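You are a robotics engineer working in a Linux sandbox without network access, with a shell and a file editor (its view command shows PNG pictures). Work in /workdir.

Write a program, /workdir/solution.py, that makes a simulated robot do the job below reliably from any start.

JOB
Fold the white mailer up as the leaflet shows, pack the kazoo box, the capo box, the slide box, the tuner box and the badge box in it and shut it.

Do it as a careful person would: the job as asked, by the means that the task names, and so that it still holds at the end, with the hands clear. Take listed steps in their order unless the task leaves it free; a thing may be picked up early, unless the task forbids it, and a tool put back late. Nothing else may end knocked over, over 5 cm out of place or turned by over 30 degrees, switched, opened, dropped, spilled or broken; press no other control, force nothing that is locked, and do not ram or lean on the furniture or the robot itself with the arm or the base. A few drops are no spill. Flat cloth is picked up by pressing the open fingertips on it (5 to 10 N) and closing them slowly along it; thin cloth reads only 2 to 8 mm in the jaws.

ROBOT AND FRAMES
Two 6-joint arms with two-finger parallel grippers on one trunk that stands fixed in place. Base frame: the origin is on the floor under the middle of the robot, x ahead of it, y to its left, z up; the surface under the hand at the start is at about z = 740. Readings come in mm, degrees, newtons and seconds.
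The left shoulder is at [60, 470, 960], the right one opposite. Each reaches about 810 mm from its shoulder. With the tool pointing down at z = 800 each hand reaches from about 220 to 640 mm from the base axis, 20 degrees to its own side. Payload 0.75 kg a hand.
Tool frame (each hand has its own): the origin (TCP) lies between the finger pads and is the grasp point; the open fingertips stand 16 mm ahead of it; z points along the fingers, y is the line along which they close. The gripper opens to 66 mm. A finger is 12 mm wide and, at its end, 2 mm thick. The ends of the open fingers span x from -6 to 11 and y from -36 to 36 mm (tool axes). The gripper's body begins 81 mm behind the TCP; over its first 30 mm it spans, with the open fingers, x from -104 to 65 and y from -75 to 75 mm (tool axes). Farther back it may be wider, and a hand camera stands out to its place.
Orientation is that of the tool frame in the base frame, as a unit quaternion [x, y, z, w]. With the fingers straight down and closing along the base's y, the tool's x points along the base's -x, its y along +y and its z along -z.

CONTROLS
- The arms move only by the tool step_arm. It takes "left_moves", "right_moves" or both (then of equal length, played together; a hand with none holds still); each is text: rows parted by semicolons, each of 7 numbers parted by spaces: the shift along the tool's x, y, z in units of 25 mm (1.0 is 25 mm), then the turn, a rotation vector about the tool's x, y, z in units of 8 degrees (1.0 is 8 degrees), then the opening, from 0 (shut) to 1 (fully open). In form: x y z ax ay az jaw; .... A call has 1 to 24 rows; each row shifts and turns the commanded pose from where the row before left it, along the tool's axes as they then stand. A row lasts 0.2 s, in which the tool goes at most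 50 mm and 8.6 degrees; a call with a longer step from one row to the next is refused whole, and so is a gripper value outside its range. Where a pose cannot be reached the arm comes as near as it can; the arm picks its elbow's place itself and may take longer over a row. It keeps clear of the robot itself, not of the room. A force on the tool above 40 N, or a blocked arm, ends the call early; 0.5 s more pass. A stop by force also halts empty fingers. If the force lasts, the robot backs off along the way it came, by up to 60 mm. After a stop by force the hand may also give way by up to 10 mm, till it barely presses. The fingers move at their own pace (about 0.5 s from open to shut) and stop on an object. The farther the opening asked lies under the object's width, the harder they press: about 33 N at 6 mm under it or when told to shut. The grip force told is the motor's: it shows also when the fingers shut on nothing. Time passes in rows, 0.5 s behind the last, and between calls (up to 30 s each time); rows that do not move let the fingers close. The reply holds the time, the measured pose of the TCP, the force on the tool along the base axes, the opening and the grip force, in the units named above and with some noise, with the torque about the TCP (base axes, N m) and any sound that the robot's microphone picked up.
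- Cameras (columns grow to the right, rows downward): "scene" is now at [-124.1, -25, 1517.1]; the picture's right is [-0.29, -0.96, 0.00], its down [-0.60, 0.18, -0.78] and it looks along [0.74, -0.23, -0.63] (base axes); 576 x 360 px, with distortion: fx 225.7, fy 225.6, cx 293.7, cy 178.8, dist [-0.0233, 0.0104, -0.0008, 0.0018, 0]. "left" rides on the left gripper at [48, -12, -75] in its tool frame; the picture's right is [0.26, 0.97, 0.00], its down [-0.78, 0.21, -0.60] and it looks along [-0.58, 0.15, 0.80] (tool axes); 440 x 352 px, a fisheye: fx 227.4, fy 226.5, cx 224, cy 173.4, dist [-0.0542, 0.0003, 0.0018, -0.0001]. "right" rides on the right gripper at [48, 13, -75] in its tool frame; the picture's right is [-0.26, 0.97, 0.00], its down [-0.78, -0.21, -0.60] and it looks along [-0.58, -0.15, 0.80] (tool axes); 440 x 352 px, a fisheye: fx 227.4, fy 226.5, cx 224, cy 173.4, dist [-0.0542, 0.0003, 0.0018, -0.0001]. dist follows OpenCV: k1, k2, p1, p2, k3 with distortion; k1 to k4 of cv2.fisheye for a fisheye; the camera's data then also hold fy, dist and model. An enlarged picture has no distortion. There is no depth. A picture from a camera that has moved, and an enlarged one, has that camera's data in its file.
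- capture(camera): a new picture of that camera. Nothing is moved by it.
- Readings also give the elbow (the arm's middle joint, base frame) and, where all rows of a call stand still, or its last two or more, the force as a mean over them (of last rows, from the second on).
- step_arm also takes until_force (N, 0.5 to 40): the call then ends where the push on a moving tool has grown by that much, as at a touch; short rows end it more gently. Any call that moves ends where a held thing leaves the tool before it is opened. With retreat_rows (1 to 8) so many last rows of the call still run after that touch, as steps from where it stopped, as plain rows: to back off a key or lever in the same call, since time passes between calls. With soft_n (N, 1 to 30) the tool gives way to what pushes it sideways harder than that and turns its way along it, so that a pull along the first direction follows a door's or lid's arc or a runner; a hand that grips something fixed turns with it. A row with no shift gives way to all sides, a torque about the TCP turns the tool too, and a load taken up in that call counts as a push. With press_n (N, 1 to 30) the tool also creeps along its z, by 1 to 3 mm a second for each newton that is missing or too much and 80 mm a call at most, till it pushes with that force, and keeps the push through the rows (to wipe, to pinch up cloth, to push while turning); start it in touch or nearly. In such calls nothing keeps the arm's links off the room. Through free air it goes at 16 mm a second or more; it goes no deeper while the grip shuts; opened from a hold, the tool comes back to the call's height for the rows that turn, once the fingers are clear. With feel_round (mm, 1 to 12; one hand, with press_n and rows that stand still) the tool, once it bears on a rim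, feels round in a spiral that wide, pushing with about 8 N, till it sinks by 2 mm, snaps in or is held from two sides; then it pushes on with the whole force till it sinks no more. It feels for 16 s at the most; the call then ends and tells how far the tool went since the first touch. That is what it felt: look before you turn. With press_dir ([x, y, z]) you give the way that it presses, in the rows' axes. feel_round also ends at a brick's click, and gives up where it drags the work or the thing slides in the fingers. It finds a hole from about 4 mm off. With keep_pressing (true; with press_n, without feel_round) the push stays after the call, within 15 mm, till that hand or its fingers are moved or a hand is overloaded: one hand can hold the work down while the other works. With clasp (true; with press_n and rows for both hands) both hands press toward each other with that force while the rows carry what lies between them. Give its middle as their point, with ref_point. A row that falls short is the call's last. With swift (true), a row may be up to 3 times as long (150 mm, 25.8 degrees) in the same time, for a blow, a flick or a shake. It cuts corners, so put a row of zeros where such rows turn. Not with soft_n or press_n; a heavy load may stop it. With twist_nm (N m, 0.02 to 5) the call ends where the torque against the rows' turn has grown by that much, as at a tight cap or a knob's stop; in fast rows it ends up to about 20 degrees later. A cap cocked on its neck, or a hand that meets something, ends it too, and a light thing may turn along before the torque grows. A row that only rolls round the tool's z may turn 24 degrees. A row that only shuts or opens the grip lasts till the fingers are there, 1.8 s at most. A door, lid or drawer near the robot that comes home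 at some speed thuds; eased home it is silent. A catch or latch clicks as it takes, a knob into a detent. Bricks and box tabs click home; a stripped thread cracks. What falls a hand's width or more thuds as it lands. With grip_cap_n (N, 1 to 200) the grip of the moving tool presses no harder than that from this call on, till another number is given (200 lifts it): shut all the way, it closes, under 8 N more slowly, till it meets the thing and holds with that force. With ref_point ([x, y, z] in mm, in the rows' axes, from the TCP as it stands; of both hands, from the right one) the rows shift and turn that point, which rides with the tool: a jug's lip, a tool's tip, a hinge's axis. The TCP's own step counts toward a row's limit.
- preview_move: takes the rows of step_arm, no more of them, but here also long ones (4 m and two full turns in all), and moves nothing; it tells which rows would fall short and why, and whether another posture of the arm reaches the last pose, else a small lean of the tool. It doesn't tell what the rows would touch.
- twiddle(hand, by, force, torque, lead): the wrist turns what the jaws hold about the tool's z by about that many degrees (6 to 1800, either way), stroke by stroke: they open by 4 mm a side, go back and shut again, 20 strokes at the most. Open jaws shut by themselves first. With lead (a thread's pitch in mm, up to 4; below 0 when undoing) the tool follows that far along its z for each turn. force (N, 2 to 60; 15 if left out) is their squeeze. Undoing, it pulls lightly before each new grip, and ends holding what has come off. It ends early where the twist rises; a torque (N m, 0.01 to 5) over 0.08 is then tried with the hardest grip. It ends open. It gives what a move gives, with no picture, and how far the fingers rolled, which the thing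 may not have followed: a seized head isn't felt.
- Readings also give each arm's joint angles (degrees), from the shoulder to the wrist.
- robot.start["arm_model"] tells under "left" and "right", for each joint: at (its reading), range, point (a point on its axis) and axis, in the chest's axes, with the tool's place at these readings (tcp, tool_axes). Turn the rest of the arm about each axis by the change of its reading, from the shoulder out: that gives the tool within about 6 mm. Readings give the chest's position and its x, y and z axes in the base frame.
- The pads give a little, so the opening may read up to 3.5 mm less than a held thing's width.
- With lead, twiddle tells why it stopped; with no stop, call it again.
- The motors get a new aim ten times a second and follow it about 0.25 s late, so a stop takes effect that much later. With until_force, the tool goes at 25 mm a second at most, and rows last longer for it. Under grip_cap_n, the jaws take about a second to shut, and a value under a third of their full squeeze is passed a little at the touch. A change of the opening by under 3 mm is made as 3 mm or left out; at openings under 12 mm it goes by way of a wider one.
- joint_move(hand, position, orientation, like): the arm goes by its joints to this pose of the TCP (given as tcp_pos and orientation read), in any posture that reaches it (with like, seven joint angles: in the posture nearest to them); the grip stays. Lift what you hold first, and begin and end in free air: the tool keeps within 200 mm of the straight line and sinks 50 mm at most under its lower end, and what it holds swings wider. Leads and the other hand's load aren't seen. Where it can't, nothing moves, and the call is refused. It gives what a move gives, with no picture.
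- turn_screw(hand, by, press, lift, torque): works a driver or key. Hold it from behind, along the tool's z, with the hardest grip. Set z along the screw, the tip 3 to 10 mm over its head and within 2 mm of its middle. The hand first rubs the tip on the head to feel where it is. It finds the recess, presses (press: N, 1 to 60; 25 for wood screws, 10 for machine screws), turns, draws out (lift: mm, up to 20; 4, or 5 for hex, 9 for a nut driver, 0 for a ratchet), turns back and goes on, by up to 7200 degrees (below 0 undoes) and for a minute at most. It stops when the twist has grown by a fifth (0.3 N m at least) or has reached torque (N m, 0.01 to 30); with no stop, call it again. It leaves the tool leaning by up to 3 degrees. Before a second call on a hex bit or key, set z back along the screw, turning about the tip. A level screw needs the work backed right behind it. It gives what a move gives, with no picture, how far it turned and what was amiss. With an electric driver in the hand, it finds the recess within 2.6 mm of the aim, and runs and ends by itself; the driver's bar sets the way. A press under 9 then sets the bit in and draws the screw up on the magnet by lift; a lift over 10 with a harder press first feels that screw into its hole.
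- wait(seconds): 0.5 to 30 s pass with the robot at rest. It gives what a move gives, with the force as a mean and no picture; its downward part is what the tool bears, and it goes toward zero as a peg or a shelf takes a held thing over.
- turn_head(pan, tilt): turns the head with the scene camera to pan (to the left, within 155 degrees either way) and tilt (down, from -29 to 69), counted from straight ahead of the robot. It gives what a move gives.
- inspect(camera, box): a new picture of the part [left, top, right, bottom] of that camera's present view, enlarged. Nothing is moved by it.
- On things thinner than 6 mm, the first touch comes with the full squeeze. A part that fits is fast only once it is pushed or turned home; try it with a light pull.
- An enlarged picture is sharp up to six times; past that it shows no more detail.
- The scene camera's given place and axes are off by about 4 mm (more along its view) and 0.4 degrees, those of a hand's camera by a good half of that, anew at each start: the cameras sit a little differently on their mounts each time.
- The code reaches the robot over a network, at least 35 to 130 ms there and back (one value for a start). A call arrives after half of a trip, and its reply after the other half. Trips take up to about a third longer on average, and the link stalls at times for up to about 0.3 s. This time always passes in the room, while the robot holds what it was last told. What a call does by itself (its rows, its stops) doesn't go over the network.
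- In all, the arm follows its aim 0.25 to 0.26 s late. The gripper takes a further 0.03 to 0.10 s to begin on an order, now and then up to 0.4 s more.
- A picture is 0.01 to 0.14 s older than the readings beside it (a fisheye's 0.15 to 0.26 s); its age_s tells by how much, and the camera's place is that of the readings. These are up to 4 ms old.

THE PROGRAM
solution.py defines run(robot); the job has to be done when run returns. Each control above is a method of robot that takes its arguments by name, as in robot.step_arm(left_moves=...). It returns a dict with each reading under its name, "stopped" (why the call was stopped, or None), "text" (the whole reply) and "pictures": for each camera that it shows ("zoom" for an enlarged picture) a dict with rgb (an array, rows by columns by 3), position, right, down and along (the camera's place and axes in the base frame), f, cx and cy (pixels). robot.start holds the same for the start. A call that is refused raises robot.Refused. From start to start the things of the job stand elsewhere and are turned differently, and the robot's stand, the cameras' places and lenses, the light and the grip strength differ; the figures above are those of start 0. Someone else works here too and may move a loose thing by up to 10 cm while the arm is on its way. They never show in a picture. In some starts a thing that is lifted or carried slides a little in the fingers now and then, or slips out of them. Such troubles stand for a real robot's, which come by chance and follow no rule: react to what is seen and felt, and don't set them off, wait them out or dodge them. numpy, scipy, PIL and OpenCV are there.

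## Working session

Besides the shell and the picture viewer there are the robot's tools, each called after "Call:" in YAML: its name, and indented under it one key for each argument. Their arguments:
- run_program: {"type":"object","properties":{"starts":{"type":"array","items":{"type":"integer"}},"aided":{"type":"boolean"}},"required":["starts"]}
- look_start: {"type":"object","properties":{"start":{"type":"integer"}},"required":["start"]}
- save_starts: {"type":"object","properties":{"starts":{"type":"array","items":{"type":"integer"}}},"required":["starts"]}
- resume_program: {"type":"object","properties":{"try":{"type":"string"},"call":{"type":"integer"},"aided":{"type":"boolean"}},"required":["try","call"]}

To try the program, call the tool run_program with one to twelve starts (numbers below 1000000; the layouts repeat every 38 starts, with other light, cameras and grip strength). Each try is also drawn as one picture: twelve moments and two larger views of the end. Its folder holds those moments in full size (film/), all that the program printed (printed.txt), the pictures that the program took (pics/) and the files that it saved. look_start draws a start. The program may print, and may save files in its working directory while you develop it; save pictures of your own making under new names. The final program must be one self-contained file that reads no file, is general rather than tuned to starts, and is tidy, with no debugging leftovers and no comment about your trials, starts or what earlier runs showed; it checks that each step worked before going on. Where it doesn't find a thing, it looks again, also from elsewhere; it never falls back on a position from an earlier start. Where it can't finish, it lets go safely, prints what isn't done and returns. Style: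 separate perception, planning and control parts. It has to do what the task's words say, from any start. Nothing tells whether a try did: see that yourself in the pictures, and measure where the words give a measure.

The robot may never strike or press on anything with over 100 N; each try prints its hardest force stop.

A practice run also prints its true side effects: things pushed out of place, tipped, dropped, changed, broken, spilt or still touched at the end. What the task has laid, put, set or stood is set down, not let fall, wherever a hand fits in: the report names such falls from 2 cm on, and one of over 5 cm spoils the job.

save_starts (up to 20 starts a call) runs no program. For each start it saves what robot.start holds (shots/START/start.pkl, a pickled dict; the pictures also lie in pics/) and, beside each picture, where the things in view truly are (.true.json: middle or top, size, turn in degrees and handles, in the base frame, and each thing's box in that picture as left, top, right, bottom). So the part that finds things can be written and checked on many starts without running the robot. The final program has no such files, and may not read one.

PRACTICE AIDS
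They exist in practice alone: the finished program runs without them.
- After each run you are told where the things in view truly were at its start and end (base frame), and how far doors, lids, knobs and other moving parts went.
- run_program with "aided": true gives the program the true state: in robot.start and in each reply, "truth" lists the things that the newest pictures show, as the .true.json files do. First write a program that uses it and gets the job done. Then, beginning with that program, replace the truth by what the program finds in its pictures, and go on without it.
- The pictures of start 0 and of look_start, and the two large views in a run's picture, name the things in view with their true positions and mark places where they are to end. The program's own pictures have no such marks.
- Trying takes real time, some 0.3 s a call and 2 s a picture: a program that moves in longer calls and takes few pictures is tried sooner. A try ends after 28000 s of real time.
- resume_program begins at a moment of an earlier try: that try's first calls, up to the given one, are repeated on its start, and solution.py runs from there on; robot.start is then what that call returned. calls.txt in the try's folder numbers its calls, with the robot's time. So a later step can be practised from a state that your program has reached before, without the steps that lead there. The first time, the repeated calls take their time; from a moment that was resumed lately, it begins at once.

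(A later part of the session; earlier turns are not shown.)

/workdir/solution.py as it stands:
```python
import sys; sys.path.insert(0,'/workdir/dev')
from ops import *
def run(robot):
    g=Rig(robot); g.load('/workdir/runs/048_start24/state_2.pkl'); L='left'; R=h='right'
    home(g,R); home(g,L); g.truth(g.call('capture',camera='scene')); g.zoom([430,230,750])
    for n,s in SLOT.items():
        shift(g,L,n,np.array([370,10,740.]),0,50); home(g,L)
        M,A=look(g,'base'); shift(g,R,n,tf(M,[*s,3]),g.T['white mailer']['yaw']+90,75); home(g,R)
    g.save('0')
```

```bash
cd /workdir && ls && ls runs | tail -5 && wc -l dev/*.py tools/*.py solution.py && cat dev/base.py
```

```text
dev
pics
runs
shots
solution.py
start0
tools
view
045_start24
046_start24
047_start24
048_start24
049_start24
   21 dev/arm0.py
   71 dev/base.py
   45 dev/fit0.py
   27 dev/model.py
  200 dev/ops.py
  194 dev/rig.py
   15 tools/cal1.py
   38 tools/cal2.py
   39 tools/cal3.py
   39 tools/dry.py
   22 tools/fr2.py
   28 tools/fr3.py
   17 tools/fr4.py
   14 tools/fr5.py
   19 tools/geo.py
    2 tools/lib0.py
   14 tools/mont.py
   14 tools/plot.py
   27 tools/rect.py
   25 tools/stiff.py
    9 tools/summ.py
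   12 tools/top.py
    9 solution.py
  901 total
import numpy as np, cv2
from scipy.spatial.transform import Rotation as Rot

def rx(a):
    c,s=np.cos(np.radians(a)),np.sin(np.radians(a)); return np.array([[1,0,0],[0,c,-s],[0,s,c]])
def ry(a):
    c,s=np.cos(np.radians(a)),np.sin(np.radians(a)); return np.array([[c,0,s],[0,1,0],[-s,0,c]])
def rz(a):
    c,s=np.cos(np.radians(a)),np.sin(np.radians(a)); return np.array([[c,-s,0],[s,c,0],[0,0,1]])
def rv(v): return Rot.from_rotvec(np.asarray(v,float),degrees=True).as_matrix()
def vr(R): return Rot.from_matrix(R).as_rotvec(degrees=True)
def H(R=None,p=(0,0,0)):
    T=np.eye(4); T[:3,3]=p
    if R is not None: T[:3,:3]=R
    return T
def inv(T): return H(T[:3,:3].T,-T[:3,:3].T@T[:3,3])
def tf(T,P): return np.asarray(P,float)@T[:3,:3].T+T[:3,3]
def unit(v): v=np.asarray(v,float); return v/np.linalg.norm(v)
def wrap(a): return (a+180)%360-180
DOWN=np.diag([-1.,1,-1])
SGN={'left':-1,'right':1}
LO=np.array([-175,-104,2,-175,-105,-175.]); HI=np.array([175,70,178,175,126,175.])
def shoulder(h): return np.array([60,-470.*SGN[h],960])
def links(h,q):
    s=SGN[h]; R1=rz(s*q[0]); R2=R1@ry(q[1]); e=shoulder(h)+R2@[60,0,300]
    R3=R2@ry(q[2]); w=e+R3@[0,0,300]; R4=R3@rz(s*q[3]); R5=R4@ry(q[4]); R6=R5@rz(s*q[5])
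    return e,w,(R1,R2,R3,R4,R5,R6)
def fk(h,q):
    e,w,R=links(h,q); return H(R[5],w+R[5]@[0,0,200])
def jac(h,q):
    e,w,R=links(h,q); s=SGN[h]; p=w+R[5]@[0,0,200]
    ax=np.array([[0,0,s],R[0][:,1],R[0][:,1],s*R[2][:,2],R[3][:,1],s*R[5][:,2]])
    pt=np.array([shoulder(h),shoulder(h),e,w,w,w])
    return np.vstack([np.cross(ax,p-pt).T,ax.T])
def ik(h,T,like=None,flip=None):
    s=SGN[h]; w=T[:3,3]-T[:3,2]*200-shoulder(h); L=np.hypot(60,300); d=np.linalg.norm(w)
    c=(d*d-L*L-9e4)/(600*L)
    if abs(c)>1: return None
    b=np.arccos(c); a=np.arctan2(np.hypot(w[0],w[1]),w[2])-np.arctan2(300*np.sin(b),L+300*c); k=np.degrees(np.arctan2(60,300))
    q1=np.degrees(np.arctan2(w[1],w[0])); q2=np.degrees(a)-k; q3=np.degrees(b)+k
    M=(rz(q1)@ry(q2+q3)).T@T[:3,:3]
    q5=np.degrees(np.arccos(np.clip(M[2,2],-1,1))); q4=np.degrees(np.arctan2(M[1,2],M[0,2])); q6=np.degrees(np.arctan2(M[2,1],-M[2,0]))
    A=np.array([s*q1,q2,q3,s*q4,q5,s*q6]); B=np.array([s*q1,q2,q3,wrap(s*q4+180),-q5,wrap(s*q6+180)])
    if like is None: return B if flip else A
    for X in (A,B): X[[3,5]]=like[[3,5]]+wrap(X[[3,5]]-like[[3,5]])
    return A if np.abs(A-like).sum()<=np.abs(B-like).sum() else B
def joints(r,h): return np.delete(np.array(r[h+'_joint angles'],float),2)
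def reading(r,h): return H(Rot.from_quat(r[h+'_orientation']).as_matrix(),r[h+'_tcp_pos'])

def cam_pose(p):
    U,_,V=np.linalg.svd(np.array([p['right'],p['down'],p['along']]).T); return H(U@V,p['position'])
def lens(p,X):
    x,y,z=X[...,0],X[...,1],X[...,2]; m=p.get('model')
    if m=='fisheye':
        r=np.hypot(x,y)+1e-9; t=np.arctan2(r,z); k=p['dist']; t2=t*t
        s=t*(1+t2*(k[0]+t2*(k[1]+t2*(k[2]+t2*k[3]))))/r; a,b=x*s,y*s
    else:
        z=np.maximum(z,1e-3); a,b=x/z,y/z
        if m=='radial':
            k=p['dist']; r2=a*a+b*b; s=1+r2*(k[0]+r2*(k[1]+r2*k[4]))
            a,b=a*s+2*k[2]*a*b+k[3]*(r2+2*a*a),b*s+k[2]*(r2+2*b*b)+2*k[3]*a*b
    return np.stack([p['f']*a+p['cx'],p.get('fy',p['f'])*b+p['cy']],-1)
def project(p,P,T=None): return lens(p,tf(inv(cam_pose(p) if T is None else T),P))
def sample(im,uv):
    sh=uv.shape[:-1]; u=uv.reshape(-1,2).astype('f4'); n=len(u); pad=-n%1000
    u=np.vstack([u,np.zeros((pad,2),'f4')]).reshape(-1,1000,2)
    o=cv2.remap(im,u,None,cv2.INTER_LINEAR,borderMode=cv2.BORDER_REPLICATE)
    return o.reshape((-1,)+im.shape[2:])[:n].reshape(sh+im.shape[2:])
def lerp(A,B,t): return H(A[:3,:3]@rv(vr(A[:3,:3].T@B[:3,:3])*t),A[:3,3]+(B[:3,3]-A[:3,3])*t)
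HALF=[(0,-202.5),(40.3,-202.5),(43,-205.5),(73.3,-205.5),(76.2,-202.5),(99.7,-202.5),(102.8,-146),(107,-146),(109.7,-147.8),(146.5,-147.8),(156.8,-128),(156.8,-88.7),(158.8,-88.7),(158.8,88.7),(156.8,88.7),(156.8,128),(146.5,147.8),(109.7,147.8),(106,145.5),(102.5,145.5),(102.5,151.5),(110,153.5),(118,159),(128,169),(138,184),(146,201),(146,294.5),(102.5,312),(102.5,318.5),(96.3,319.5),(85,363.5),(0,363.5)]
OUT=np.array(HALF+[(-x,y) for x,y in HALF[-2:0:-1]],float)
```

```bash
cd /workdir && cat dev/model.py && cat dev/rig.py
```

```text
from base import *
# name: parent, hinge point (flat), outward direction (flat), outline
def rect(x0,x1,y0,y1): return [(x0,y0),(x1,y0),(x1,y1),(x0,y1)]
def sym(h): return h+[(-x,y) for x,y in h[::-1]]
PAN={'base':(None,(0,0),(0,0),rect(-106.5,106.5,-91.7,91.6)),
 'front wall':('base',(0,-91.7),(0,-1),sym([(106.5,-91.7),(106.5,-144.7)])),
 'wall top':('front wall',(0,-144.7),(0,-1),sym([(102.8,-144.7),(102.8,-151.5)])),
 'inner wall':('wall top',(0,-151.5),(0,-1),sym([(102.6,-151.5),(99.7,-202.5),(76.2,-202.5),(73.3,-205.5),(43,-205.5),(40.3,-202.5)])),
 'back wall':('base',(0,91.6),(0,1),sym([(106,91.6),(106,144.6)])),
 'lid':('back wall',(0,144.6),(0,1),sym([(101,144.6),(101,317.6)])),
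 'lid flap':('lid',(0,317.6),(0,1),sym([(96.6,317.6),(85,363.5)]))}
for n,s in (('left',-1),('right',1)):
    m=lambda P:[(s*x,y) for x,y in P]
    PAN[n+' side']=('base',(s*106.5,0),(s,0),m(rect(106.5,158.8,-88.2,88.2)))
    for e,t in (('front',-1),('back',1)):
        PAN[f'{n} {e} ear']=(n+' side',(s*133,t*88.2),(0,t),m([(x,t*y) for x,y in [(109.7,88.2),(156.8,88.2),(156.8,128),(146.5,147.8),(109.7,147.8)]]))
    PAN[n+' lid wing']=('lid',(s*101,240),(s,0),m([(101,151.5),(110,153.5),(118,159),(128,169),(138,184),(146,201),(146,294.5),(101,312.5)]))
def place(M,A,n):
    """flat coordinates -> base"""
    par,p,o,_=PAN[n]
    if par is None: return M
    c=np.array([*p,1.5]); R=rv(np.cross([*o,0],[0,0,1])*A.get(n,0))
    return place(M,A,par)@H(R,c-R@c)
def hinge(M,A,n,along=0):
    """origin on the hinge at the parent's underside, x inward, z the parent's upper normal"""
    par,p,o,_=PAN[n]; u=-np.array([*o,0.]); v=np.cross([0,0,1],u)
    return place(M,A,par)@H(np.array([u,v,[0,0,1]]).T,np.array([*p,0])+np.abs(v)*along)
from base import *
import pickle,os
np.set_printoptions(suppress=True,linewidth=200,precision=1)
TIP=np.array([2.5,0,16.])
BODY=np.array([[x,y,z] for x in(-19,21) for y in(-75,75) for z in(-72,-97)]+[[-104,y,z] for y in(-22,22) for z in(-95,-118)]+[[65,y,z] for y in(-22,22) for z in(-72,-88)]+[[x,y,z] for x in(-35,35) for y in(-35,35) for z in(-130,-200)],float)
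def FT(side,jaw=1.): return np.array([2.5,side*(33*jaw+.5),16.])
sd=lambda a:np.sin(np.radians(a)); cd=lambda a:np.cos(np.radians(a))
KJ=np.array([43,265,227,10,37,10.])
KD=np.array([2.9,4.4,5,1.,2.3,.45])
SAG=np.array([0,.175,.1,.5,.3,0]); F0=np.array([.155,.55,.45,.18,.28,.19]); F1=np.array([0,.42,0,0,0,0])
def grav(h,q):
    e,w,R=links(h,q); s=SGN[h]; S=shoulder(h); z=R[5][:,2]; t=np.zeros(6); ax=jac(h,q)[3:].T; pt=np.array([S,S,e,w,w,w])
    for k,m,p in ((2,.79,S+R[1]@[20,0,205]),(3,.74,e+(w-e)*.6),(6,.95,w+z*90)): t[:k]+=(np.cross(p-pt[:k],[0,0,-9.81*m])*ax[:k]).sum(1)/1000
    return t
def fused(r,h):
    q=joints(r,h); T=reading(r,h); P=fk(h,q); w=np.r_[[1/.25]*3,[1/.06]*3]; J=jac(h,q); J[:3]*=np.pi/180
    e=np.r_[T[:3,3]-P[:3,3],vr(T[:3,:3]@P[:3,:3].T)]; A=np.vstack([J*w[:,None],np.eye(6)/.05])
    return q+np.linalg.lstsq(A,np.r_[e*w,np.zeros(6)],rcond=None)[0]
class Arm:
    def __init__(s,h,r):
        s.h=h; s.cal=np.zeros(12); s.jaw=1.; s.q=fused(r,h); s.qc=s.q-SAG*grav(h,s.q); s.dir=np.zeros(6); s.bias=np.zeros(6)
        s.F=np.zeros(3); s.Fp=TIP
    def command(s,q):
        T=fk(s.h,q); w=np.r_[s.F,np.cross(T[:3,:3]@s.Fp,s.F)]
        load=SAG*grav(s.h,q)-jac(s.h,q).T@w/1000/KD
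        return q-load+s.dir*(F0+F1*np.abs(load))+s.bias
    def true(s,q): return H(None,s.cal[6:9])@fk(s.h,q+s.cal[:6])@H(None,s.cal[9:12])
    def solve(s,T,like=None,flip=None):
        q=ik(s.h,H(None,-s.cal[6:9])@T@H(None,-s.cal[9:12]),None if like is None else like+s.cal[:6],flip)
        return None if q is None else q-s.cal[:6]
def pose(p,z,y,off=TIP):
    z=unit(z); y=np.asarray(y,float); y=unit(y-z*(y@z)); R=np.array([np.cross(y,z),y,z]).T
    return H(R,np.asarray(p,float)-R@off)
class Rig:
    def __init__(s,robot):
        s.robot=robot; s.r=robot.start; s.a={h:Arm(h,s.r) for h in SGN}; s.n=0; s.fresh=[]
    def save(s,name,**k): pickle.dump((s.a,k,s.n,s.T),open(f'state_{name}.pkl','wb')); print('SAVED',name,'t',s.r['t'],'call',s.n)
    def load(s,f): s.a,k,s.n0,s.T=pickle.load(open(f,'rb')); s.n=s.n0; return k
    def call(s,name,**k):
        s.n+=1; r=getattr(s.robot,name)(**k)
        if 'left_tcp_pos' in r: s.r=r
        x=[l for l in r.get('text','').split('\n') if any(w in l.lower() for w in('sound','click','heard','thud','microph'))]
        if x: print('  SOUND',r.get('t'),x,[k for k in r if 'sound' in k or 'hear' in k])
        return r
    def q(s,h): return fused(s.r,h)
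    def now(s,h): return s.a[h].true(s.q(h))
    def goal(s,h): return s.a[h].true(s.a[h].q)
    def jrun(s,Q,jaws=None,comp=True,**k):
        """Q: hand -> list of wanted joint readings"""
        rows={}; n=max(len(v) for v in Q.values()); C={}
        for h,L in Q.items():
            a=s.a[h]; L=list(L)+[L[-1]]*(n-len(L)); C[h]=[]
            for i,q in enumerate(L):
                assert (q>LO+1).all() and (q<HI-2.5).all(),('limit',h,q)
                assert tf(a.true(q),BODY)[:,2].min()>744,('table',h,tf(a.true(q),BODY)[:,2].min())
                B=tf(a.true(q),BODY); assert not ((B[:,0]<185)&(B[:,2]<840)).any(),('platform',B[:,0].min())
                assert abs(q[4])>3,('singular',h,q)
                d=q-a.q
                if comp: a.dir=np.clip(a.dir+d/.12,-1,1)
                a.q=q; C[h].append(a.command(q))
        J={h:(list(jaws[h])+[jaws[h][-1]]*n if jaws and h in jaws else [s.a[h].jaw]*n) for h in Q}
        R={h:[] for h in Q}
        for i in range(n):
            m=1
            for h in Q:
                D=inv(fk(h,s.a[h].qc))@fk(h,C[h][i]); m=max(m,int(max(np.linalg.norm(D[:3,3])/47,np.linalg.norm(vr(D[:3,:3]))/8.2))+1)
            for h in Q:
                a=s.a[h]; q0=a.qc
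                for j in range(m):
                    q=q0+(C[h][i]-q0)*(j+1)/m; D=inv(fk(h,a.qc))@fk(h,q); a.qc=q; a.jaw=J[h][i]
                    R[h].append(' '.join('%.5f'%v for v in [*D[:3,3]/25,*vr(D[:3,:3])/8,a.jaw]))
        N=len(next(iter(R.values())))
        for i in range(0,N,24):
            r=s.call('step_arm',**{h+'_moves':';'.join(R[h][i:i+24]) for h in Q},**k)
            s.log=getattr(s,'log',[])+[(h,s.a[h].qc.copy(),s.q(h),s.a[h].q.copy(),s.a[h].dir.copy(),s.a[h].F.copy(),r[h+'_contact_force'],r[h+'_ft_torque'],joints(r,h),reading(r,h)) for h in Q if i+24>=N and not r['stopped']]
            if r['stopped']:
                print('STOP',r['stopped'][:100])
                for h in Q: s.a[h].qc=s.q(h); s.a[h].q=s.q(h); s.a[h].dir*=0
                s.stops=getattr(s,'stops',0)+1
                if s.stops>3: raise RuntimeError
                return r
            extra=[l for l in r['text'].split('\n') if 'short' in l]
            if extra: print('  >>',r['t'],extra)
        return r
    def qs(s,h,P):
        a=s.a[h]; q=a.q; Q=[]
        for T in P:
            q=a.solve(T,q); assert q is not None,('reach',h,T[:3,3]); Q.append(q)
        return Q
    def seg(s,A,B,v,w=6):
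        D=inv(A)@B; n=int(max(np.linalg.norm(D[:3,3])/v,np.linalg.norm(vr(D[:3,:3]))/w))+1
        return [lerp(A,B,(i+1)/n) for i in range(n)]
    def via(s,h,L,v=20,w=6):
        P=[]; A=s.goal(h)
        for B in L: P+=s.seg(A,B,v,w); A=B
        return P
    def line(s,h,*L,v=20,w=6,jaw=None,**k):
        return s.jrun({h:s.qs(h,s.via(h,L,v,w))},None if jaw is None else {h:[jaw]},**k)
    def jgo(s,h,T,flip=False,jaw=None):
        a=s.a[h]; q=a.solve(T,None,flip); assert q is not None,('reach',h,T[:3,3]); q0=a.q; n=int(np.abs(q-q0).max()/5)+1; a.bias*=0
        return s.jrun({h:[q0+(q-q0)*(i+1)/n for i in range(n)]},None if jaw is None else {h:[jaw]})
    def grip(s,h,jaw,n=3,**k): return s.jrun({h:[s.a[h].q]*n},{h:[jaw]},**k)
    def settle(s,h,n=2,tol=1.2):
        a=s.a[h]
        for _ in range(n):
            e=a.q-s.q(h); D=inv(s.goal(h))@s.now(h)
            if np.linalg.norm(tf(D,TIP)-TIP)<tol and np.linalg.norm(vr(D[:3,:3]))<.6: break
            e=np.where(np.abs(e)>.06,e,0); same=e*a.dir>.9*np.abs(e)
            a.bias+=np.where(same,e*.7,0); a.dir=np.where(e!=0,np.sign(e),a.dir)
            s.jrun({h:[a.q]})
    def tip(s,h,M=np.eye(4),off=TIP): return tf(inv(M)@s.now(h),off)
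    def zoom(s,P,half=32):
        if not hasattr(s,'sc'): s.sc=s.call('capture',camera='scene')['pictures']['scene']
        uv=project(s.sc,P); u=int(np.clip(uv[0],half*1.6,575-half*1.6)); v=int(np.clip(uv[1],half,359-half))
        r=s.call('inspect',camera='scene',box=[int(u-half*1.6),int(v-half),int(u+half*1.6),int(v+half)])
        s.truth(r); return r['pictures']['zoom']
    def truth(s,r):
        if not hasattr(s,'T'): s.T={}
        s.fresh=[]
        for t in r.get('truth') or []: s.T[t['name']]=t; s.fresh.append(t['name'])
    def angles(s):
        m=s.T['white mailer']
        old=getattr(s,'old',{}); s.old={n:t['now'] for n,t in s.T.items() if 'now' in t}
        return ' '.join('%s=%.0f'%(''.join(w[0] for w in n.split()[2:]),s.T[n]['now']) for n in sorted(s.fresh) if 'now' in s.T[n] and n.startswith('white') and abs(s.T[n]['now']-old.get(n,0))>.9)+' M=%.0f,%.0f,%.0f %.0f'%(*m['centre'],m['yaw'])+(' tilt %s'%m['tilt'] if m['tilt'] else '')
    def M(s):
        m=s.T['white mailer']; return H(rz(m['yaw']),[*m['centre'][:2],740])
CAL24={'right':[1.18,.32,-.07,-2.8,1.29,1.96,7.4,1.12,1.41,1.47,1.81,1.11],'left':[-.72,-.1,.21,1.85,1.23,-.49,.46,2.51,.73,-.31,-2.06,3.48]}
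def handzoom(g,h,off,half=36):
    p=g.robot.start['pictures'][h] if h in g.robot.start.get('pictures',{}) else pickle.load(open('/workdir/shots/24/start.pkl','rb'))['pictures'][h]
    s=SGN[h]; C=H(np.array([[-.26*s,.97,0],[-.78,-.21*s,-.6],[-.58,-.15*s,.8]]).T,[48,12.5*s,-75])
    u,v=lens(p,tf(inv(C),off)); r=g.call('inspect',camera=h,box=[int(u-half),int(v-half),int(u+half),int(v+half)]); g.truth(r); return r['pictures']['zoom']
from model import *
def state(g):
    A={n:g.T['white mailer '+n]['now'] for n in PAN if 'white mailer '+n in g.T}; M=g.M()
    P=[];Q=[]
    for n in PAN:
        k='white mailer '+n
        if k in g.fresh and n in CEN: P.append(tf(place(np.eye(4),A,n),[*CEN[n],1.5])[:2]); Q.append(g.T[k]['centre'][:2])
    if len(P)>2 and not os.environ.get('DRY'):
        P=np.array(P+[[0,0]]); Q=np.array(Q+[M[:2,3]]); p=P-P.mean(0); q=Q-Q.mean(0)
        y=np.degrees(np.arctan2((p[:,0]*q[:,1]-p[:,1]*q[:,0]).sum(),(p*q).sum())); y0=g.T['white mailer']['yaw']
        M[:3,:3]=rz(y0+np.clip(wrap(y-y0),-.5,.5))
    return M,A
CEN={n:(np.min(v[3],0)+np.max(v[3],0))/2 for n,v in PAN.items() if n!='base'}
def rebase(g,h):
    a=g.a[h]; a.F=np.zeros(3); a.q=g.q(h); a.dir*=0; a.bias*=0; a.qc=a.command(a.q); T=fk(h,a.qc)
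    g.call('joint_move',hand=h,position=T[:3,3].tolist(),orientation=Rot.from_matrix(T[:3,:3]).as_quat().tolist(),like=np.insert(a.qc,2,0).tolist())
def feasible(g,h,P,flip=False):
    a=g.a[h]; q=a.solve(P[0],None,flip); m=1e9; k=0
    for T in P:
        if q is None: return -1e9
        q=a.solve(T,q)
        if q is None: return -1e9
        m=min(m,(q-LO).min(),(HI-q).min()-2,abs(q[4])-12); B=tf(T,BODY); m=min(m,np.maximum(B[:,0]-185,B[:,2]-840).min(),B[:,2].min()-741); k=max(k,abs(q[5]))
    return m-.01*k
def look(g,n,half=40):
    M,A=state(g) if hasattr(g,'T') and 'white mailer' in g.T else (g.M(),{})
    g.zoom(tf(place(M,A,n),[*CEN[n],0]) if n!='base' else M[:3,3],half)
    if 'white mailer '+n not in g.fresh and n!='base': g.zoom(tf(place(M,A,n),[*CEN[n],0]),8)
    return state(g)
def ratchet(g,h,n,along,L,S=10,N=18,lean=42,top=0,th0=None,parts=2,amax=58):
    M,A=look(g,n); F=hinge(M,A,n,along); th=A[n] if th0 is None else th0; arm=g.a[h]
    a=min(62.5-L*cd(th)-1.5*sd(th),amax); s=max(L*sd(th)-1.5,0); p0=-3.5 if th<5 else 0
    def stick(p):
        ey=np.array([-cd(p),sd(p)]); c=np.array([a,1.5])+s*np.array([sd(p),cd(p)]); b=c@ey
        return min(-b+np.sqrt(max(b*b-c@c+L*L,0))-.087*s,66)
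    d1=(1.5+a*sd(top)+1.5*cd(top))/sd(top-lean) if top else 0
    ps=np.arange(p0,lean+.1,1.5)
    if th<50: path=[(p,max(stick(p),d1)) for p in ps]
    else: path=[(p,66+(max(d1,45)-66)*p/lean) for p in ps]
    if top: path+=[(lean,d) for d in np.arange(path[-1][1]-1,d1-.5,-1.)]
    def W(sg,x,z,p,d): return F@pose([x,0,z],[-sd(p),0,-cd(p)],[sg,0,0],FT(sg,d/66))
    sg=max((1,-1),key=lambda sg:feasible(g,h,[W(sg,a,80,p0,66)]+[W(sg,a,1,p,d) for p,d in path[::4]]))
    g.jgo(h,W(sg,a,95,p0,66),jaw=1.); g.line(h,W(sg,a,s+14,p0,66),v=12); g.settle(h); g.line(h,W(sg,a,1,p0,66),v=4)
    def rep(t):
        M,A=look(g,n); print('  ',t,g.tip(h,hinge(M,A,n,along),FT(sg,g.r[h+'_opening']/66)),F[:3,:3].T@g.r[h+'_contact_force'],g.r[h+'_opening'],g.r[h+'_finger_force'],'angle',A[n])
    arm.F=np.array([0,0,-N*.6]); arm.Fp=FT(sg,1)
    if th<5:
        for p in np.arange(p0,0,.6):
            g.jrun({h:g.qs(h,[W(sg,a,1,p,66)]*2)}); t=F[:3,1]@g.r[h+'_ft_torque']; print('   lev',p.round(1),'%.2f'%t,g.r[h+'_contact_force'][2],g.r[h+'_opening'])
            if t<-.1: break
        path=[x for x in path if x[0]>p]
    else: g.grip(h,1.,n=2)
    arm.F=np.array([0,0,-N*1.])
    if not top: g.grip(h,45/66,n=3,grip_cap_n=S); rep('shut a=%.0f'%a)
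    for part in np.array_split(np.array(path),parts):
        r=g.jrun({h:g.qs(h,[W(sg,a,1,p,d) for p,d in part])},{h:[(d-(12 if not top else 3))/66 for p,d in part]},grip_cap_n=S); rep(part[-1].round())
        if r['stopped']: break
    p=part[-1][0]; d=g.r[h+'_opening']; arm.F=np.array([0,0,-3.]); g.stops=0
    ds=np.linspace(d,66,int((66-d)/4)+2); g.jrun({h:g.qs(h,[W(sg,a,3,p,x) for x in [d]+list(ds)])},{h:[d/66]*2+list(ds/66)})
    arm.F=np.zeros(3); g.line(h,W(sg,a+4,100,p,66),v=15,jaw=1.)
    M,A=look(g,n); print('rest',n,A[n],M[:2,3])
def rep(g,h,t,n,*more):
    M,A=look(g,n); print('  ',t,'jaw %.0f %.0f'%(g.r[h+'_opening'],g.r[h+'_finger_force']),'F %.0f %.0f %.0f'%tuple(g.r[h+'_contact_force']),g.angles(),*more); return M,A
```

```bash
cd /workdir && cat dev/ops.py && cat solution.py
```

```text
from rig import *
def fake(g,n=None,th=0,dx=0,dy=0,dyaw=0):
    if not os.environ.get('DRY'): return
    m=g.T['white mailer']; m['centre'][0]+=dx; m['centre'][1]+=dy; m['yaw']+=dyaw
    if n: g.T.setdefault('white mailer '+n,{})['now']=th if th<50 or n.endswith('ear') else th+15
def drag(g,h,dx,dy,dyaw=0,N=8,jaw=0.,at=(0,0),pr=False):
    M,A=look(g,'base'); arm=g.a[h]; c=tf(M,[*at,0]); o=c[:2]-shoulder(h)[:2]; y=np.r_[-o[1],o[0],0]
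    def W(t,z): return pose([c[0]+dx*t,c[1]+dy*t,740+z],[0,0,-1],rz(dyaw*t)@y)
    g.jgo(h,W(0,90),jaw=jaw); g.line(h,W(0,10),v=12); g.settle(h); g.line(h,W(0,1),v=4)
    arm.F=np.array([0,0,-N*1.]); arm.Fp=TIP; g.grip(h,jaw,2)
    for t in (.5,1):
        g.line(h,W(t,1),v=5,w=1.5)
        if pr: print('   drag',g.r[h+'_contact_force'],g.tip(h)-tf(W(t,1),TIP))
    arm.F=np.zeros(3); g.line(h,W(1,90),v=12); fake(g,dx=dx,dy=dy); M2,A=look(g,'base'); print('drag',(M2-M)[:2,3],vr(M2[:3,:3]@M[:3,:3].T)[2].round(1),'->',M2[:2,3])
def edge(L,th): return np.array([-L*cd(th)-1.5*sd(th),1.5+L*sd(th)-1.5*cd(th)])
def contact(L,a,th,p):
    """opening at which the outer finger touches the flap"""
    e=np.array([-cd(p),sd(p)]); w=np.array([sd(p),cd(p)]); v=edge(L,th)-[a,3]
    d=v@e-.087*max(v@w,0); n=np.array([-sd(th),-cd(th)])
    return d if th-p<95 else (1.5-np.array([a,1.5])@n)/(e@n)
def room(L,a,th,p):
    v=edge(L,th)+3*np.array([sd(th),cd(th)])-[a,3]; return v@[-cd(p),sd(p)]+.087*(v@[sd(p),cd(p)])
def plan_cycle(L,th,top,lean,amax=14):
    a=min(64-L*cd(th)-1.5*sd(th),L+9)
    if th<43:
        a=min(a-2.5,amax); s=max(L*sd(th)-3,0); path=[]
        for p in np.arange(0,lean+.1,1.5):
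            e=np.array([-cd(p),sd(p)]); c=np.array([a,1.5])+s*np.array([sd(p),cd(p)]); b=c@e
            path.append((p,min(-b+np.sqrt(max(b*b-c@c+L*L,0))-.087*s,66)))
        return a,path
    path=[]
    for t in np.arange(th,top+.1,3.):
        r=min(.62*L,a*.75); tip=np.array([-r*cd(t),1.5+r*sd(t)])+1.5*np.array([-sd(t),-cd(t)])-[a,3]
        p=np.clip(min((t-max(th,60))*.8,np.degrees(np.arctan2(tip[1],-tip[0]))),0,46)
        if t>120:
            while room(L,a,t,p)<2 and p<46: p+=.5
            if room(L,a,t,p)<0: break
        path.append((p,min(contact(L,a,t,p),66)))
    return a,path
def cycle(g,h,n,along,L,top=175,S=11,N=17,lean=55,th=None,frame=None,show=0,ang=None,amax=14):
    M,A=look(g,n); F=hinge(M,{},frame or n,along); ang=ang or (lambda A:A.get(n,0)); th=ang(A) if th is None else th; arm=g.a[h]
    a,path=plan_cycle(L,th,top,lean,amax); flat=th<5; lift=th<43; p0=-6.5 if flat else 0
    def pad(o,d): return FT(o[0],d/66)+[-6*np.sign(o[1]),0,0]
    def W(o,x,z,p,d):
        R=pose([0,0,0],[-sd(p),0,-cd(p)],[o[0],0,0])[:3,:3]@ry(o[1]); return F@H(R,[x,0,z]-R@pad(o,d))
    sg=max([(s,b) for s in (1,-1) for b in (0,8,-8,16,-16,24,-24)],key=lambda sg:min(feasible(g,h,[W(sg,a,80,p0,66)]+[W(sg,a,1,p,d) for p,d in path if p<47]),4)-abs(sg[1])*.01)
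    path=[x for x in path if tf(W(sg,a,1,*x),BODY)[:,2].min()>745]
    def say(t):
        M,A=look(g,n); print('  ',t,g.tip(h,hinge(M,A,frame or n,along),pad(sg,g.r[h+'_opening'])),F[:3,:3].T@g.r[h+'_contact_force'],g.r[h+'_opening'],g.r[h+'_finger_force'],'angle %.0f'%ang(A))
    a0=a if lift else a-10
    g.jgo(h,W(sg,a0,95,p0,66),jaw=1.); g.line(h,W(sg,a0,L*sd(th)+(18 if flat else 12),p0,66),v=12); g.settle(h)
    if not lift: g.line(h,W(sg,a0,9,0,66),W(sg,a,9,0,66),v=5)
    if flat:
        lev=lambda p:W(sg,a,-2-66*sd(p),p,66)
        g.line(h,lev(p0),v=4); arm.F=np.array([0,0,-N*.8]); arm.Fp=TIP; ts=[]
        for p in np.arange(p0,2,.5):
            g.jrun({h:g.qs(h,[lev(p)]*(1 if ts else 3))}); ts.append(F[:3,1]@g.r[h+'_ft_torque']); drop=max(ts)-ts[-1]
            if drop>.7 or drop>.35 and ts[-2]-ts[-1]<.08: break
        print('   level',p.round(1),(np.array(ts)*100).round()); path=[(x+p+2.6,y) for x,y in [(x,path[0][1]) for x in (-2,-1)]+path]
    else: g.line(h,W(sg,a,1,p0,66),v=4)
    arm.F=np.array([0,0,-N*1.]); arm.Fp=pad(sg,66)
    if not flat: g.grip(h,1.,n=2)
    if lift:
        g.grip(h,45/66,n=3 if S>8 else 7,grip_cap_n=S)
        if show: say('shut')
    for part in np.array_split(np.array(path),max(show,1)):
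        r=g.jrun({h:g.qs(h,[W(sg,a,1,p,d) for p,d in part])},{h:[max(d-(12 if lift else 1),0)/66 for p,d in part]},grip_cap_n=S if lift else 30)
        say(part[-1].round())
        if r['stopped']: break
    p=part[-1][0]; d=g.r[h+'_opening']; arm.F=np.array([0,0,-N*.7]); g.stops=0
    back=[(p,d)]+[(x,y) for x,y in path[::-2] if y>d]
    if lift: back=[(p,x) for x in np.arange(min(d,65),66,3.)]; back+=[(x,66) for x in np.arange(p,5,-5)]
    back+=[(back[-1][0],66)]; back=[(min(x,45+y/8),y) for x,y in back]
    g.jrun({h:g.qs(h,[W(sg,a,1,*x) for x in back])},{h:[x[1]/66 for x in back]})
    arm.F=np.zeros(3); g.line(h,W(sg,a-2,6,5,66),W(sg,a-4,100,5,66),v=12,jaw=1.)
    fake(g,n,th*.6+22)
    M2,A=look(g,n); print('cycle',n,'a=%.0f'%a,sg,'%.0f -> %.0f'%(th,ang(A)),'moved',(M2-M)[:2,3],'call',g.n); return ang(A)
def fold(g,h,n,along,L,goal,top,lean=52,**k):
    M,A=look(g,n); th=(k.get('ang') or (lambda A:A.get(n,0)))(A)
    for i in range(7):
        if th>=goal: break
        th=cycle(g,h,n,along,L,top,lean=33 if th<5 else lean,**k)
def ear(g,h,n,top=158,d=42,dep=13):
    M,A=look(g,n); s=-1 if 'left' in n else 1; t=-1 if 'front' in n else 1; e0=A.get(n,0)
    side=n.split()[0]+' side'; B={**A,side:83}; c=[s*(156.8-dep/2),t*(88.2+d),1.5]; M2=H(None,(tf(place(M,A,n),c)-tf(place(M,B,n),c))*[1,1,0])@M
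    def W(o,e,dep,jaw=0):
        return place(M2,{**B,n:e},n)@pose([s*(156.8-dep),t*(88.2+d),1.5],[-s,0,0],[0,0,o])
    o=max((1,-1),key=lambda o:feasible(g,h,[W(o,e0,-50)]+[W(o,e,dep) for e in np.arange(e0,top+1,10)]))
    g.jgo(h,W(o,e0,-60),jaw=.4); g.line(h,W(o,e0,dep),v=8); g.settle(h); g.grip(h,0,n=5,grip_cap_n=15)
    g.jrun({h:g.qs(h,[W(o,x,dep) for x in np.arange(e0+4,top+1,4)])}); rep(g,h,top,n)
    e=.56*(top-14); g.jrun({h:g.qs(h,[W(o,x,dep) for x in np.arange(top,e-1,-6)])})
    g.grip(h,.35); g.line(h,W(o,e,-60),v=10); fake(g,n,e); rep(g,h,n,n)
def hold(g,h,F,u,along,lean,N):
    a=g.a[h]; W=lambda z:F@pose([u+max(z,0)*.2,-along,z],[-sd(lean),0,-cd(lean)],[0,1,0])
    g.jgo(h,W(100),jaw=0.); g.line(h,W(10),v=12); g.settle(h); g.line(h,W(1),v=4); a.F=np.array([0,0,-N*1.]); a.Fp=TIP; g.grip(h,0,2)
    return W(110)
def roll(g,tilt=40,xl=55,xr=-50):
    L,R='left','right'; M,A=look(g,'front wall'); F=hinge(M,{},'front wall',0)
    up=hold(g,R,F,125,10,20,18); M,A=look(g,'front wall'); F=hinge(M,{},'front wall',0)
    W=lambda u,z:F@pose([u,-xl,z],[sd(tilt),0,-cd(tilt)],[0,1,0])
    g.jgo(L,W(-140,110),jaw=0.); g.line(L,W(-128,40),W(-125,10),v=12); g.settle(L)
    arc=lambda a,b:[W(-r*cd(p),1.5+r*sd(p)) for p in np.arange(a,b+1,10) for r in [np.interp(p,[5,25,50,75,100],[92,85,75,72,78])]]
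    for P in ([W(-92,10)],arc(15,25),arc(35,55),arc(60,80),arc(90,100),[W(30,73),W(40,63)],[W(42,55)]):
        g.line(L,*P,v=5); rep(g,L,'roll','front wall',g.tip(L,F))
    g.a[R].F=np.zeros(3); g.line(R,up,v=12); M,A=rep(g,L,'off','front wall')
    g.save('roll',F=F)
def tuckin(g,x=-60,beta=15,uB=36):
    R='right'; M,A=look(g,'front wall'); F=hinge(M,{},'front wall',0); a=g.a[R]
    def W(o,u,z,d):
        Rr=rx(beta)@pose([0,0,0],[0,0,-1],[o,0,0])[:3,:3]; return F@H(Rr,[u,-x,z]-Rr@FT(o,d/66))
    if tf(inv(F)@W(1,0,0,66),[0,0,-100])[1]<-x: beta=-beta
    path=[(uB,62),(uB,45),(uB,32),(30,26),(22,22),(15,20),(10,20)]
    dd=lambda u:min(66,2*(u-3.4))
    o=max((1,-1),key=lambda o:feasible(g,R,[W(o,uB,120,66)]+[W(o,u,z,dd(u)) for u,z in path])+(3 if tf(inv(F)@W(o,0,0,66),[-104,0,0])[1]>-x else -30))
    g.jgo(R,W(o,uB,130,66),jaw=1.); g.line(R,W(o,uB,75,66),v=10); g.settle(R)
    for u,z in path:
        g.line(R,W(o,u,z,dd(u)),v=3,jaw=dd(u)/66); g.grip(R,dd(u)/66,2); rep(g,R,'tuck','front wall',g.tip(R,F,FT(o,g.r[R+'_opening']/66)))
    g.grip(R,0,5,grip_cap_n=200); rep(g,R,'shut','front wall')
    return lambda u,z,d:W(o,u,z,d)
def pinch_side(g,h,n,y,beta,ang=92,dep=24,N=8):
    M,A=look(g,n); s=-1 if 'left' in n else 1; P=place(M,{n:ang},n)
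    def W(o,dep): return P@pose([s*(158.8-dep),y,1.5],[-s*cd(beta),-sd(beta),0],[0,0,o])
    o=max((1,-1),key=lambda o:feasible(g,h,[W(o,-60),W(o,dep)])+(3 if tf(inv(M)@W(o,0),[-104,0,0])[1]>y else -30))
    g.jgo(h,W(o,-60),jaw=.8); g.line(h,W(o,dep),v=10); g.settle(h); g.grip(h,0,n=6,grip_cap_n=200)
    a=g.a[h]; a.F=np.array([0,0,-N*1.]); a.Fp=TIP; g.grip(h,0,2); rep(g,h,'pinch',n)
    def off(): a.F=np.zeros(3); g.grip(h,.7); g.line(h,W(o,-70),v=12)
    return off
def roll2(g,tilt=33,xl=72):
    L,R='left','right'; off=pinch_side(g,R,'right side',55,25); M,A=look(g,'front wall'); F=hinge(M,{},'front wall',0)
    W=lambda u,z:F@pose([u,-xl,z],[sd(tilt),0,-cd(tilt)],[0,1,0]); rho=A['inner wall']+A.get('wall top',0)
    ue,ze=-53-61*cd(rho),1.5+61*sd(rho); u0=ue-5+(ze-11.3)*.445
    g.jgo(L,W(-140,110),jaw=0.); g.line(L,W(-130,40),W(u0-15,9),v=12); g.settle(L)
    arc=lambda a,b:[W(-r*cd(p),1.5+r*sd(p)) for p in np.arange(a,b+1,10) for r in [np.interp(p,[20,50,100],[94,86,88])]]
    top=lambda a,b,r=40:[W(3-r*cd(t)-4*sd(t),57+r*sd(t)-4*cd(t)) for t in np.arange(a,b+1,10)]
    for i,P in enumerate(([W(u0+3,9)],[W(u0+11,22)]+arc(22,32),arc(42,62),arc(72,92),top(135,155),top(165,185),top(195,215))):
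        if i==5: g.a[L].F=np.array([0,0,-5.]); g.a[L].Fp=TIP
        g.line(L,*P,v=5); rep(g,L,'roll','front wall',g.tip(L,F),tf(inv(F)@g.goal(L),TIP))
    g.save('roll',F=F)
    off(); rep(g,L,'off','front wall')
    g.save('off',F=F)
    return W
def tuckin(g,leave,x=-50,beta=0):
    R='right'; M,A=look(g,'front wall'); F=hinge(M,{},'front wall',0); a=g.a[R]
    def W(o,u,z,p,d):
        Rr=rx(beta)@pose([0,0,0],[-sd(p),0,-cd(p)],[o,0,0])[:3,:3]; return F@H(Rr,[u,-x,z]-Rr@FT(o,d/66))
    land=[(48,50,25,66),(47,40,25,66),(44,31,22,66)]
    path=[(37,21,15,54),(27,13,10,36),(18,10,5,20),(9,10,0,9)]
    o=max((1,-1),key=lambda o:feasible(g,R,[W(o,60,120,25,66)]+[W(o,*p) for p in land+path])+(3 if tf(inv(F)@W(o,0,0,0,66),[-104,0,0])[1]>-x else -30))
    g.jgo(R,W(o,75,115,25,66),jaw=1.); g.line(R,W(o,49,75,25,66),v=10); g.settle(R)
    say=lambda t:rep(g,R,t,'front wall',g.tip(R,F,FT(o,g.r[R+'_opening']/66)))
    g.line(R,*[W(o,*p) for p in land],v=4); say('land'); leave(); say('left off')
    for p,q in zip(land[-1:]+path,path):
        P=np.linspace(p,q,5)[1:]; g.jrun({R:g.qs(R,[W(o,*k) for k in P])},{R:P[:,3]/66}); say('tuck')
    g.grip(R,0,5,grip_cap_n=200); say('shut')
    return lambda *p:W(o,*p)
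def pinch_side(g,h,n,y,beta,ang=71,dep=24,N=8):
    M,A=look(g,n); s=-1 if 'left' in n else 1; now=[ang]
    def W(o,dep,ang): return place(M,{n:ang},n)@pose([s*(158.8-dep),y,1.5],[-s*cd(beta),-sd(beta),0],[0,0,o])
    o=max((1,-1),key=lambda o:feasible(g,h,[W(o,-60,ang),W(o,dep,ang),W(o,dep,92)])+(3 if tf(inv(M)@W(o,0,90),[-104,0,0])[1]>y else -30))
    g.jgo(h,W(o,-60,ang),jaw=.8); g.line(h,W(o,dep,ang),v=10); g.settle(h); g.grip(h,0,n=6,grip_cap_n=200)
    a=g.a[h]; a.F=np.array([0,0,-N*1.]); a.Fp=TIP; g.grip(h,0,2); rep(g,h,'pinch',n)
    def to(x): g.jrun({h:g.qs(h,[W(o,dep,t) for t in np.linspace(now[0],x,8)])}); now[0]=x
    def off(): a.F=np.zeros(3); g.grip(h,.7); g.line(h,W(o,-70,now[0]),v=12)
    return to,off
def roll2(g,tilt=33,xl=72):
    L,R='left','right'; to,off=pinch_side(g,R,'right side',55,25); M,A=look(g,'front wall'); F=hinge(M,{},'front wall',0)
    W=lambda u,z:F@pose([u,-xl,z],[sd(tilt),0,-cd(tilt)],[0,1,0]); rho=A['inner wall']+A.get('wall top',0)
    ue,ze=-53-61*cd(rho),1.5+61*sd(rho); u0=ue-5+(ze-11.3)*.445
    g.jgo(L,W(-140,110),jaw=0.); g.line(L,W(-130,40),W(u0-15,9),v=12); g.settle(L)
    arc=lambda a,b:[W(-r*cd(p),1.5+r*sd(p)) for p in np.arange(a,b+1,10) for r in [np.interp(p,[20,35,50,75,100],[92,83,78,78,86])]]
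    top=lambda a,b,r=40:[W(3-r*cd(t)-4*sd(t),57+r*sd(t)-4*cd(t)) for t in np.arange(a,b+1,10)]
    for i,P in enumerate(([W(u0+3,9),W(u0+11,22)]+arc(22,32),arc(42,62),arc(72,82),arc(92,102),top(135,155),top(165,185),top(195,215))):
        if i==3: to(92); rep(g,L,'erect','front wall')
        if i==5: g.a[L].F=np.array([0,0,-5.]); g.a[L].Fp=TIP
        g.line(L,*P,v=5); M,A=rep(g,L,'roll','front wall',g.tip(L,F),tf(inv(F)@g.goal(L),TIP))
        if i==2 and A['front wall']<30 and not os.environ.get('DRY'): raise RuntimeError
    g.save('roll',F=F)
    off(); rep(g,L,'off','front wall')
    g.save('off',F=F)
    return W
def carry(g,h,x,y,yaw,n='right side',at=10):
    M,A=look(g,'base'); s=-1 if 'left' in n else 1; M2=H(rz(yaw),[x,y,740])
    def W(o,M,dep): return place(M,{n:89},n)@pose([s*(158.8-dep),at,1.5],[-s*cd(o[1]),-sd(o[1]),0],[0,0,o[0]])
    Ms=g.seg(M,M2,12,3)
    o=max([(a,b) for a in(1,-1) for b in(0,15,-15,30,-30)],key=lambda o:min(feasible(g,h,[W(o,M,-60)]+[W(o,m,22) for m in Ms]+[W(o,M2,-60)]),8)-abs(o[1])*.01)
    g.jgo(h,W(o,M,-60),jaw=.5); g.line(h,W(o,M,22),v=10); g.settle(h); g.grip(h,0,n=5,grip_cap_n=200)
    g.jrun({h:g.qs(h,[W(o,m,22) for m in Ms])}); g.settle(h); g.grip(h,.4); g.line(h,W(o,M2,-60),v=12)
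    m=g.T['white mailer']; fake(g,dx=x-m['centre'][0],dy=y-m['centre'][1],dyaw=yaw-m['yaw']); rep(g,h,'carried','base')
SLOT={'kazoo box':(-68,5),'capo box':(-4,32),'slide box':(62,38),'tuner box':(62,-32),'badge box':(-4,-38)}
def shift(g,h,name,to,yaw,high):
    g.zoom(g.T[name]['centre'],12); b=g.T[name]; c=np.array([*b['centre'][:2],b['foot_top_z'][0]]); w=b['size'][1]
    W=lambda p,a,z:pose(np.add(p,[0,0,6+z]),[0,0,-1],[-sd(a),cd(a),0])
    def best(p,a): return max((a,a+180),key=lambda a:feasible(g,h,[W(p,a,0),W(p,a,high)]))
    a0,a1=best(c,b['yaw']),best(to,yaw); jaw=min(w+18,66)/66
    g.jgo(h,W(c,a0,high),jaw=jaw); g.line(h,W(c,a0,30),v=12); g.settle(h); g.line(h,W(c,a0,0),v=6); g.grip(h,0,6,grip_cap_n=15)
    g.line(h,W(c,a0,high),v=10); o=g.r[h+'_opening']; g.jgo(h,W(to,a1,high)); g.line(h,W(to,a1,25),v=10); g.settle(h); g.line(h,W(to,a1,-1),v=4)
    g.grip(h,(w+12)/66); g.line(h,W(to,a1,high),v=12)
    if os.environ.get('DRY'): b['centre'][:2]=to[:2]; b['yaw']=yaw; b['foot_top_z'][0]=to[2]
    g.zoom(to,14); b=g.T[name]; print(h,name,o,np.array(b['centre'][:2])-to[:2],wrap(2*(b['yaw']-yaw))/2,b['tilt'])
def home(g,h): g.jgo(h,pose([300,-300*SGN[h],960],[0,0,-1],[0,1,0]))
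import sys; sys.path.insert(0,'/workdir/dev')
from ops import *
def run(robot):
    g=Rig(robot); g.load('/workdir/runs/048_start24/state_2.pkl'); L='left'; R=h='right'
    home(g,R); home(g,L); g.truth(g.call('capture',camera='scene')); g.zoom([430,230,750])
    for n,s in SLOT.items():
        shift(g,L,n,np.array([370,10,740.]),0,50); home(g,L)
        M,A=look(g,'base'); shift(g,R,n,tf(M,[*s,3]),g.T['white mailer']['yaw']+90,75); home(g,R)
    g.save('0')
```

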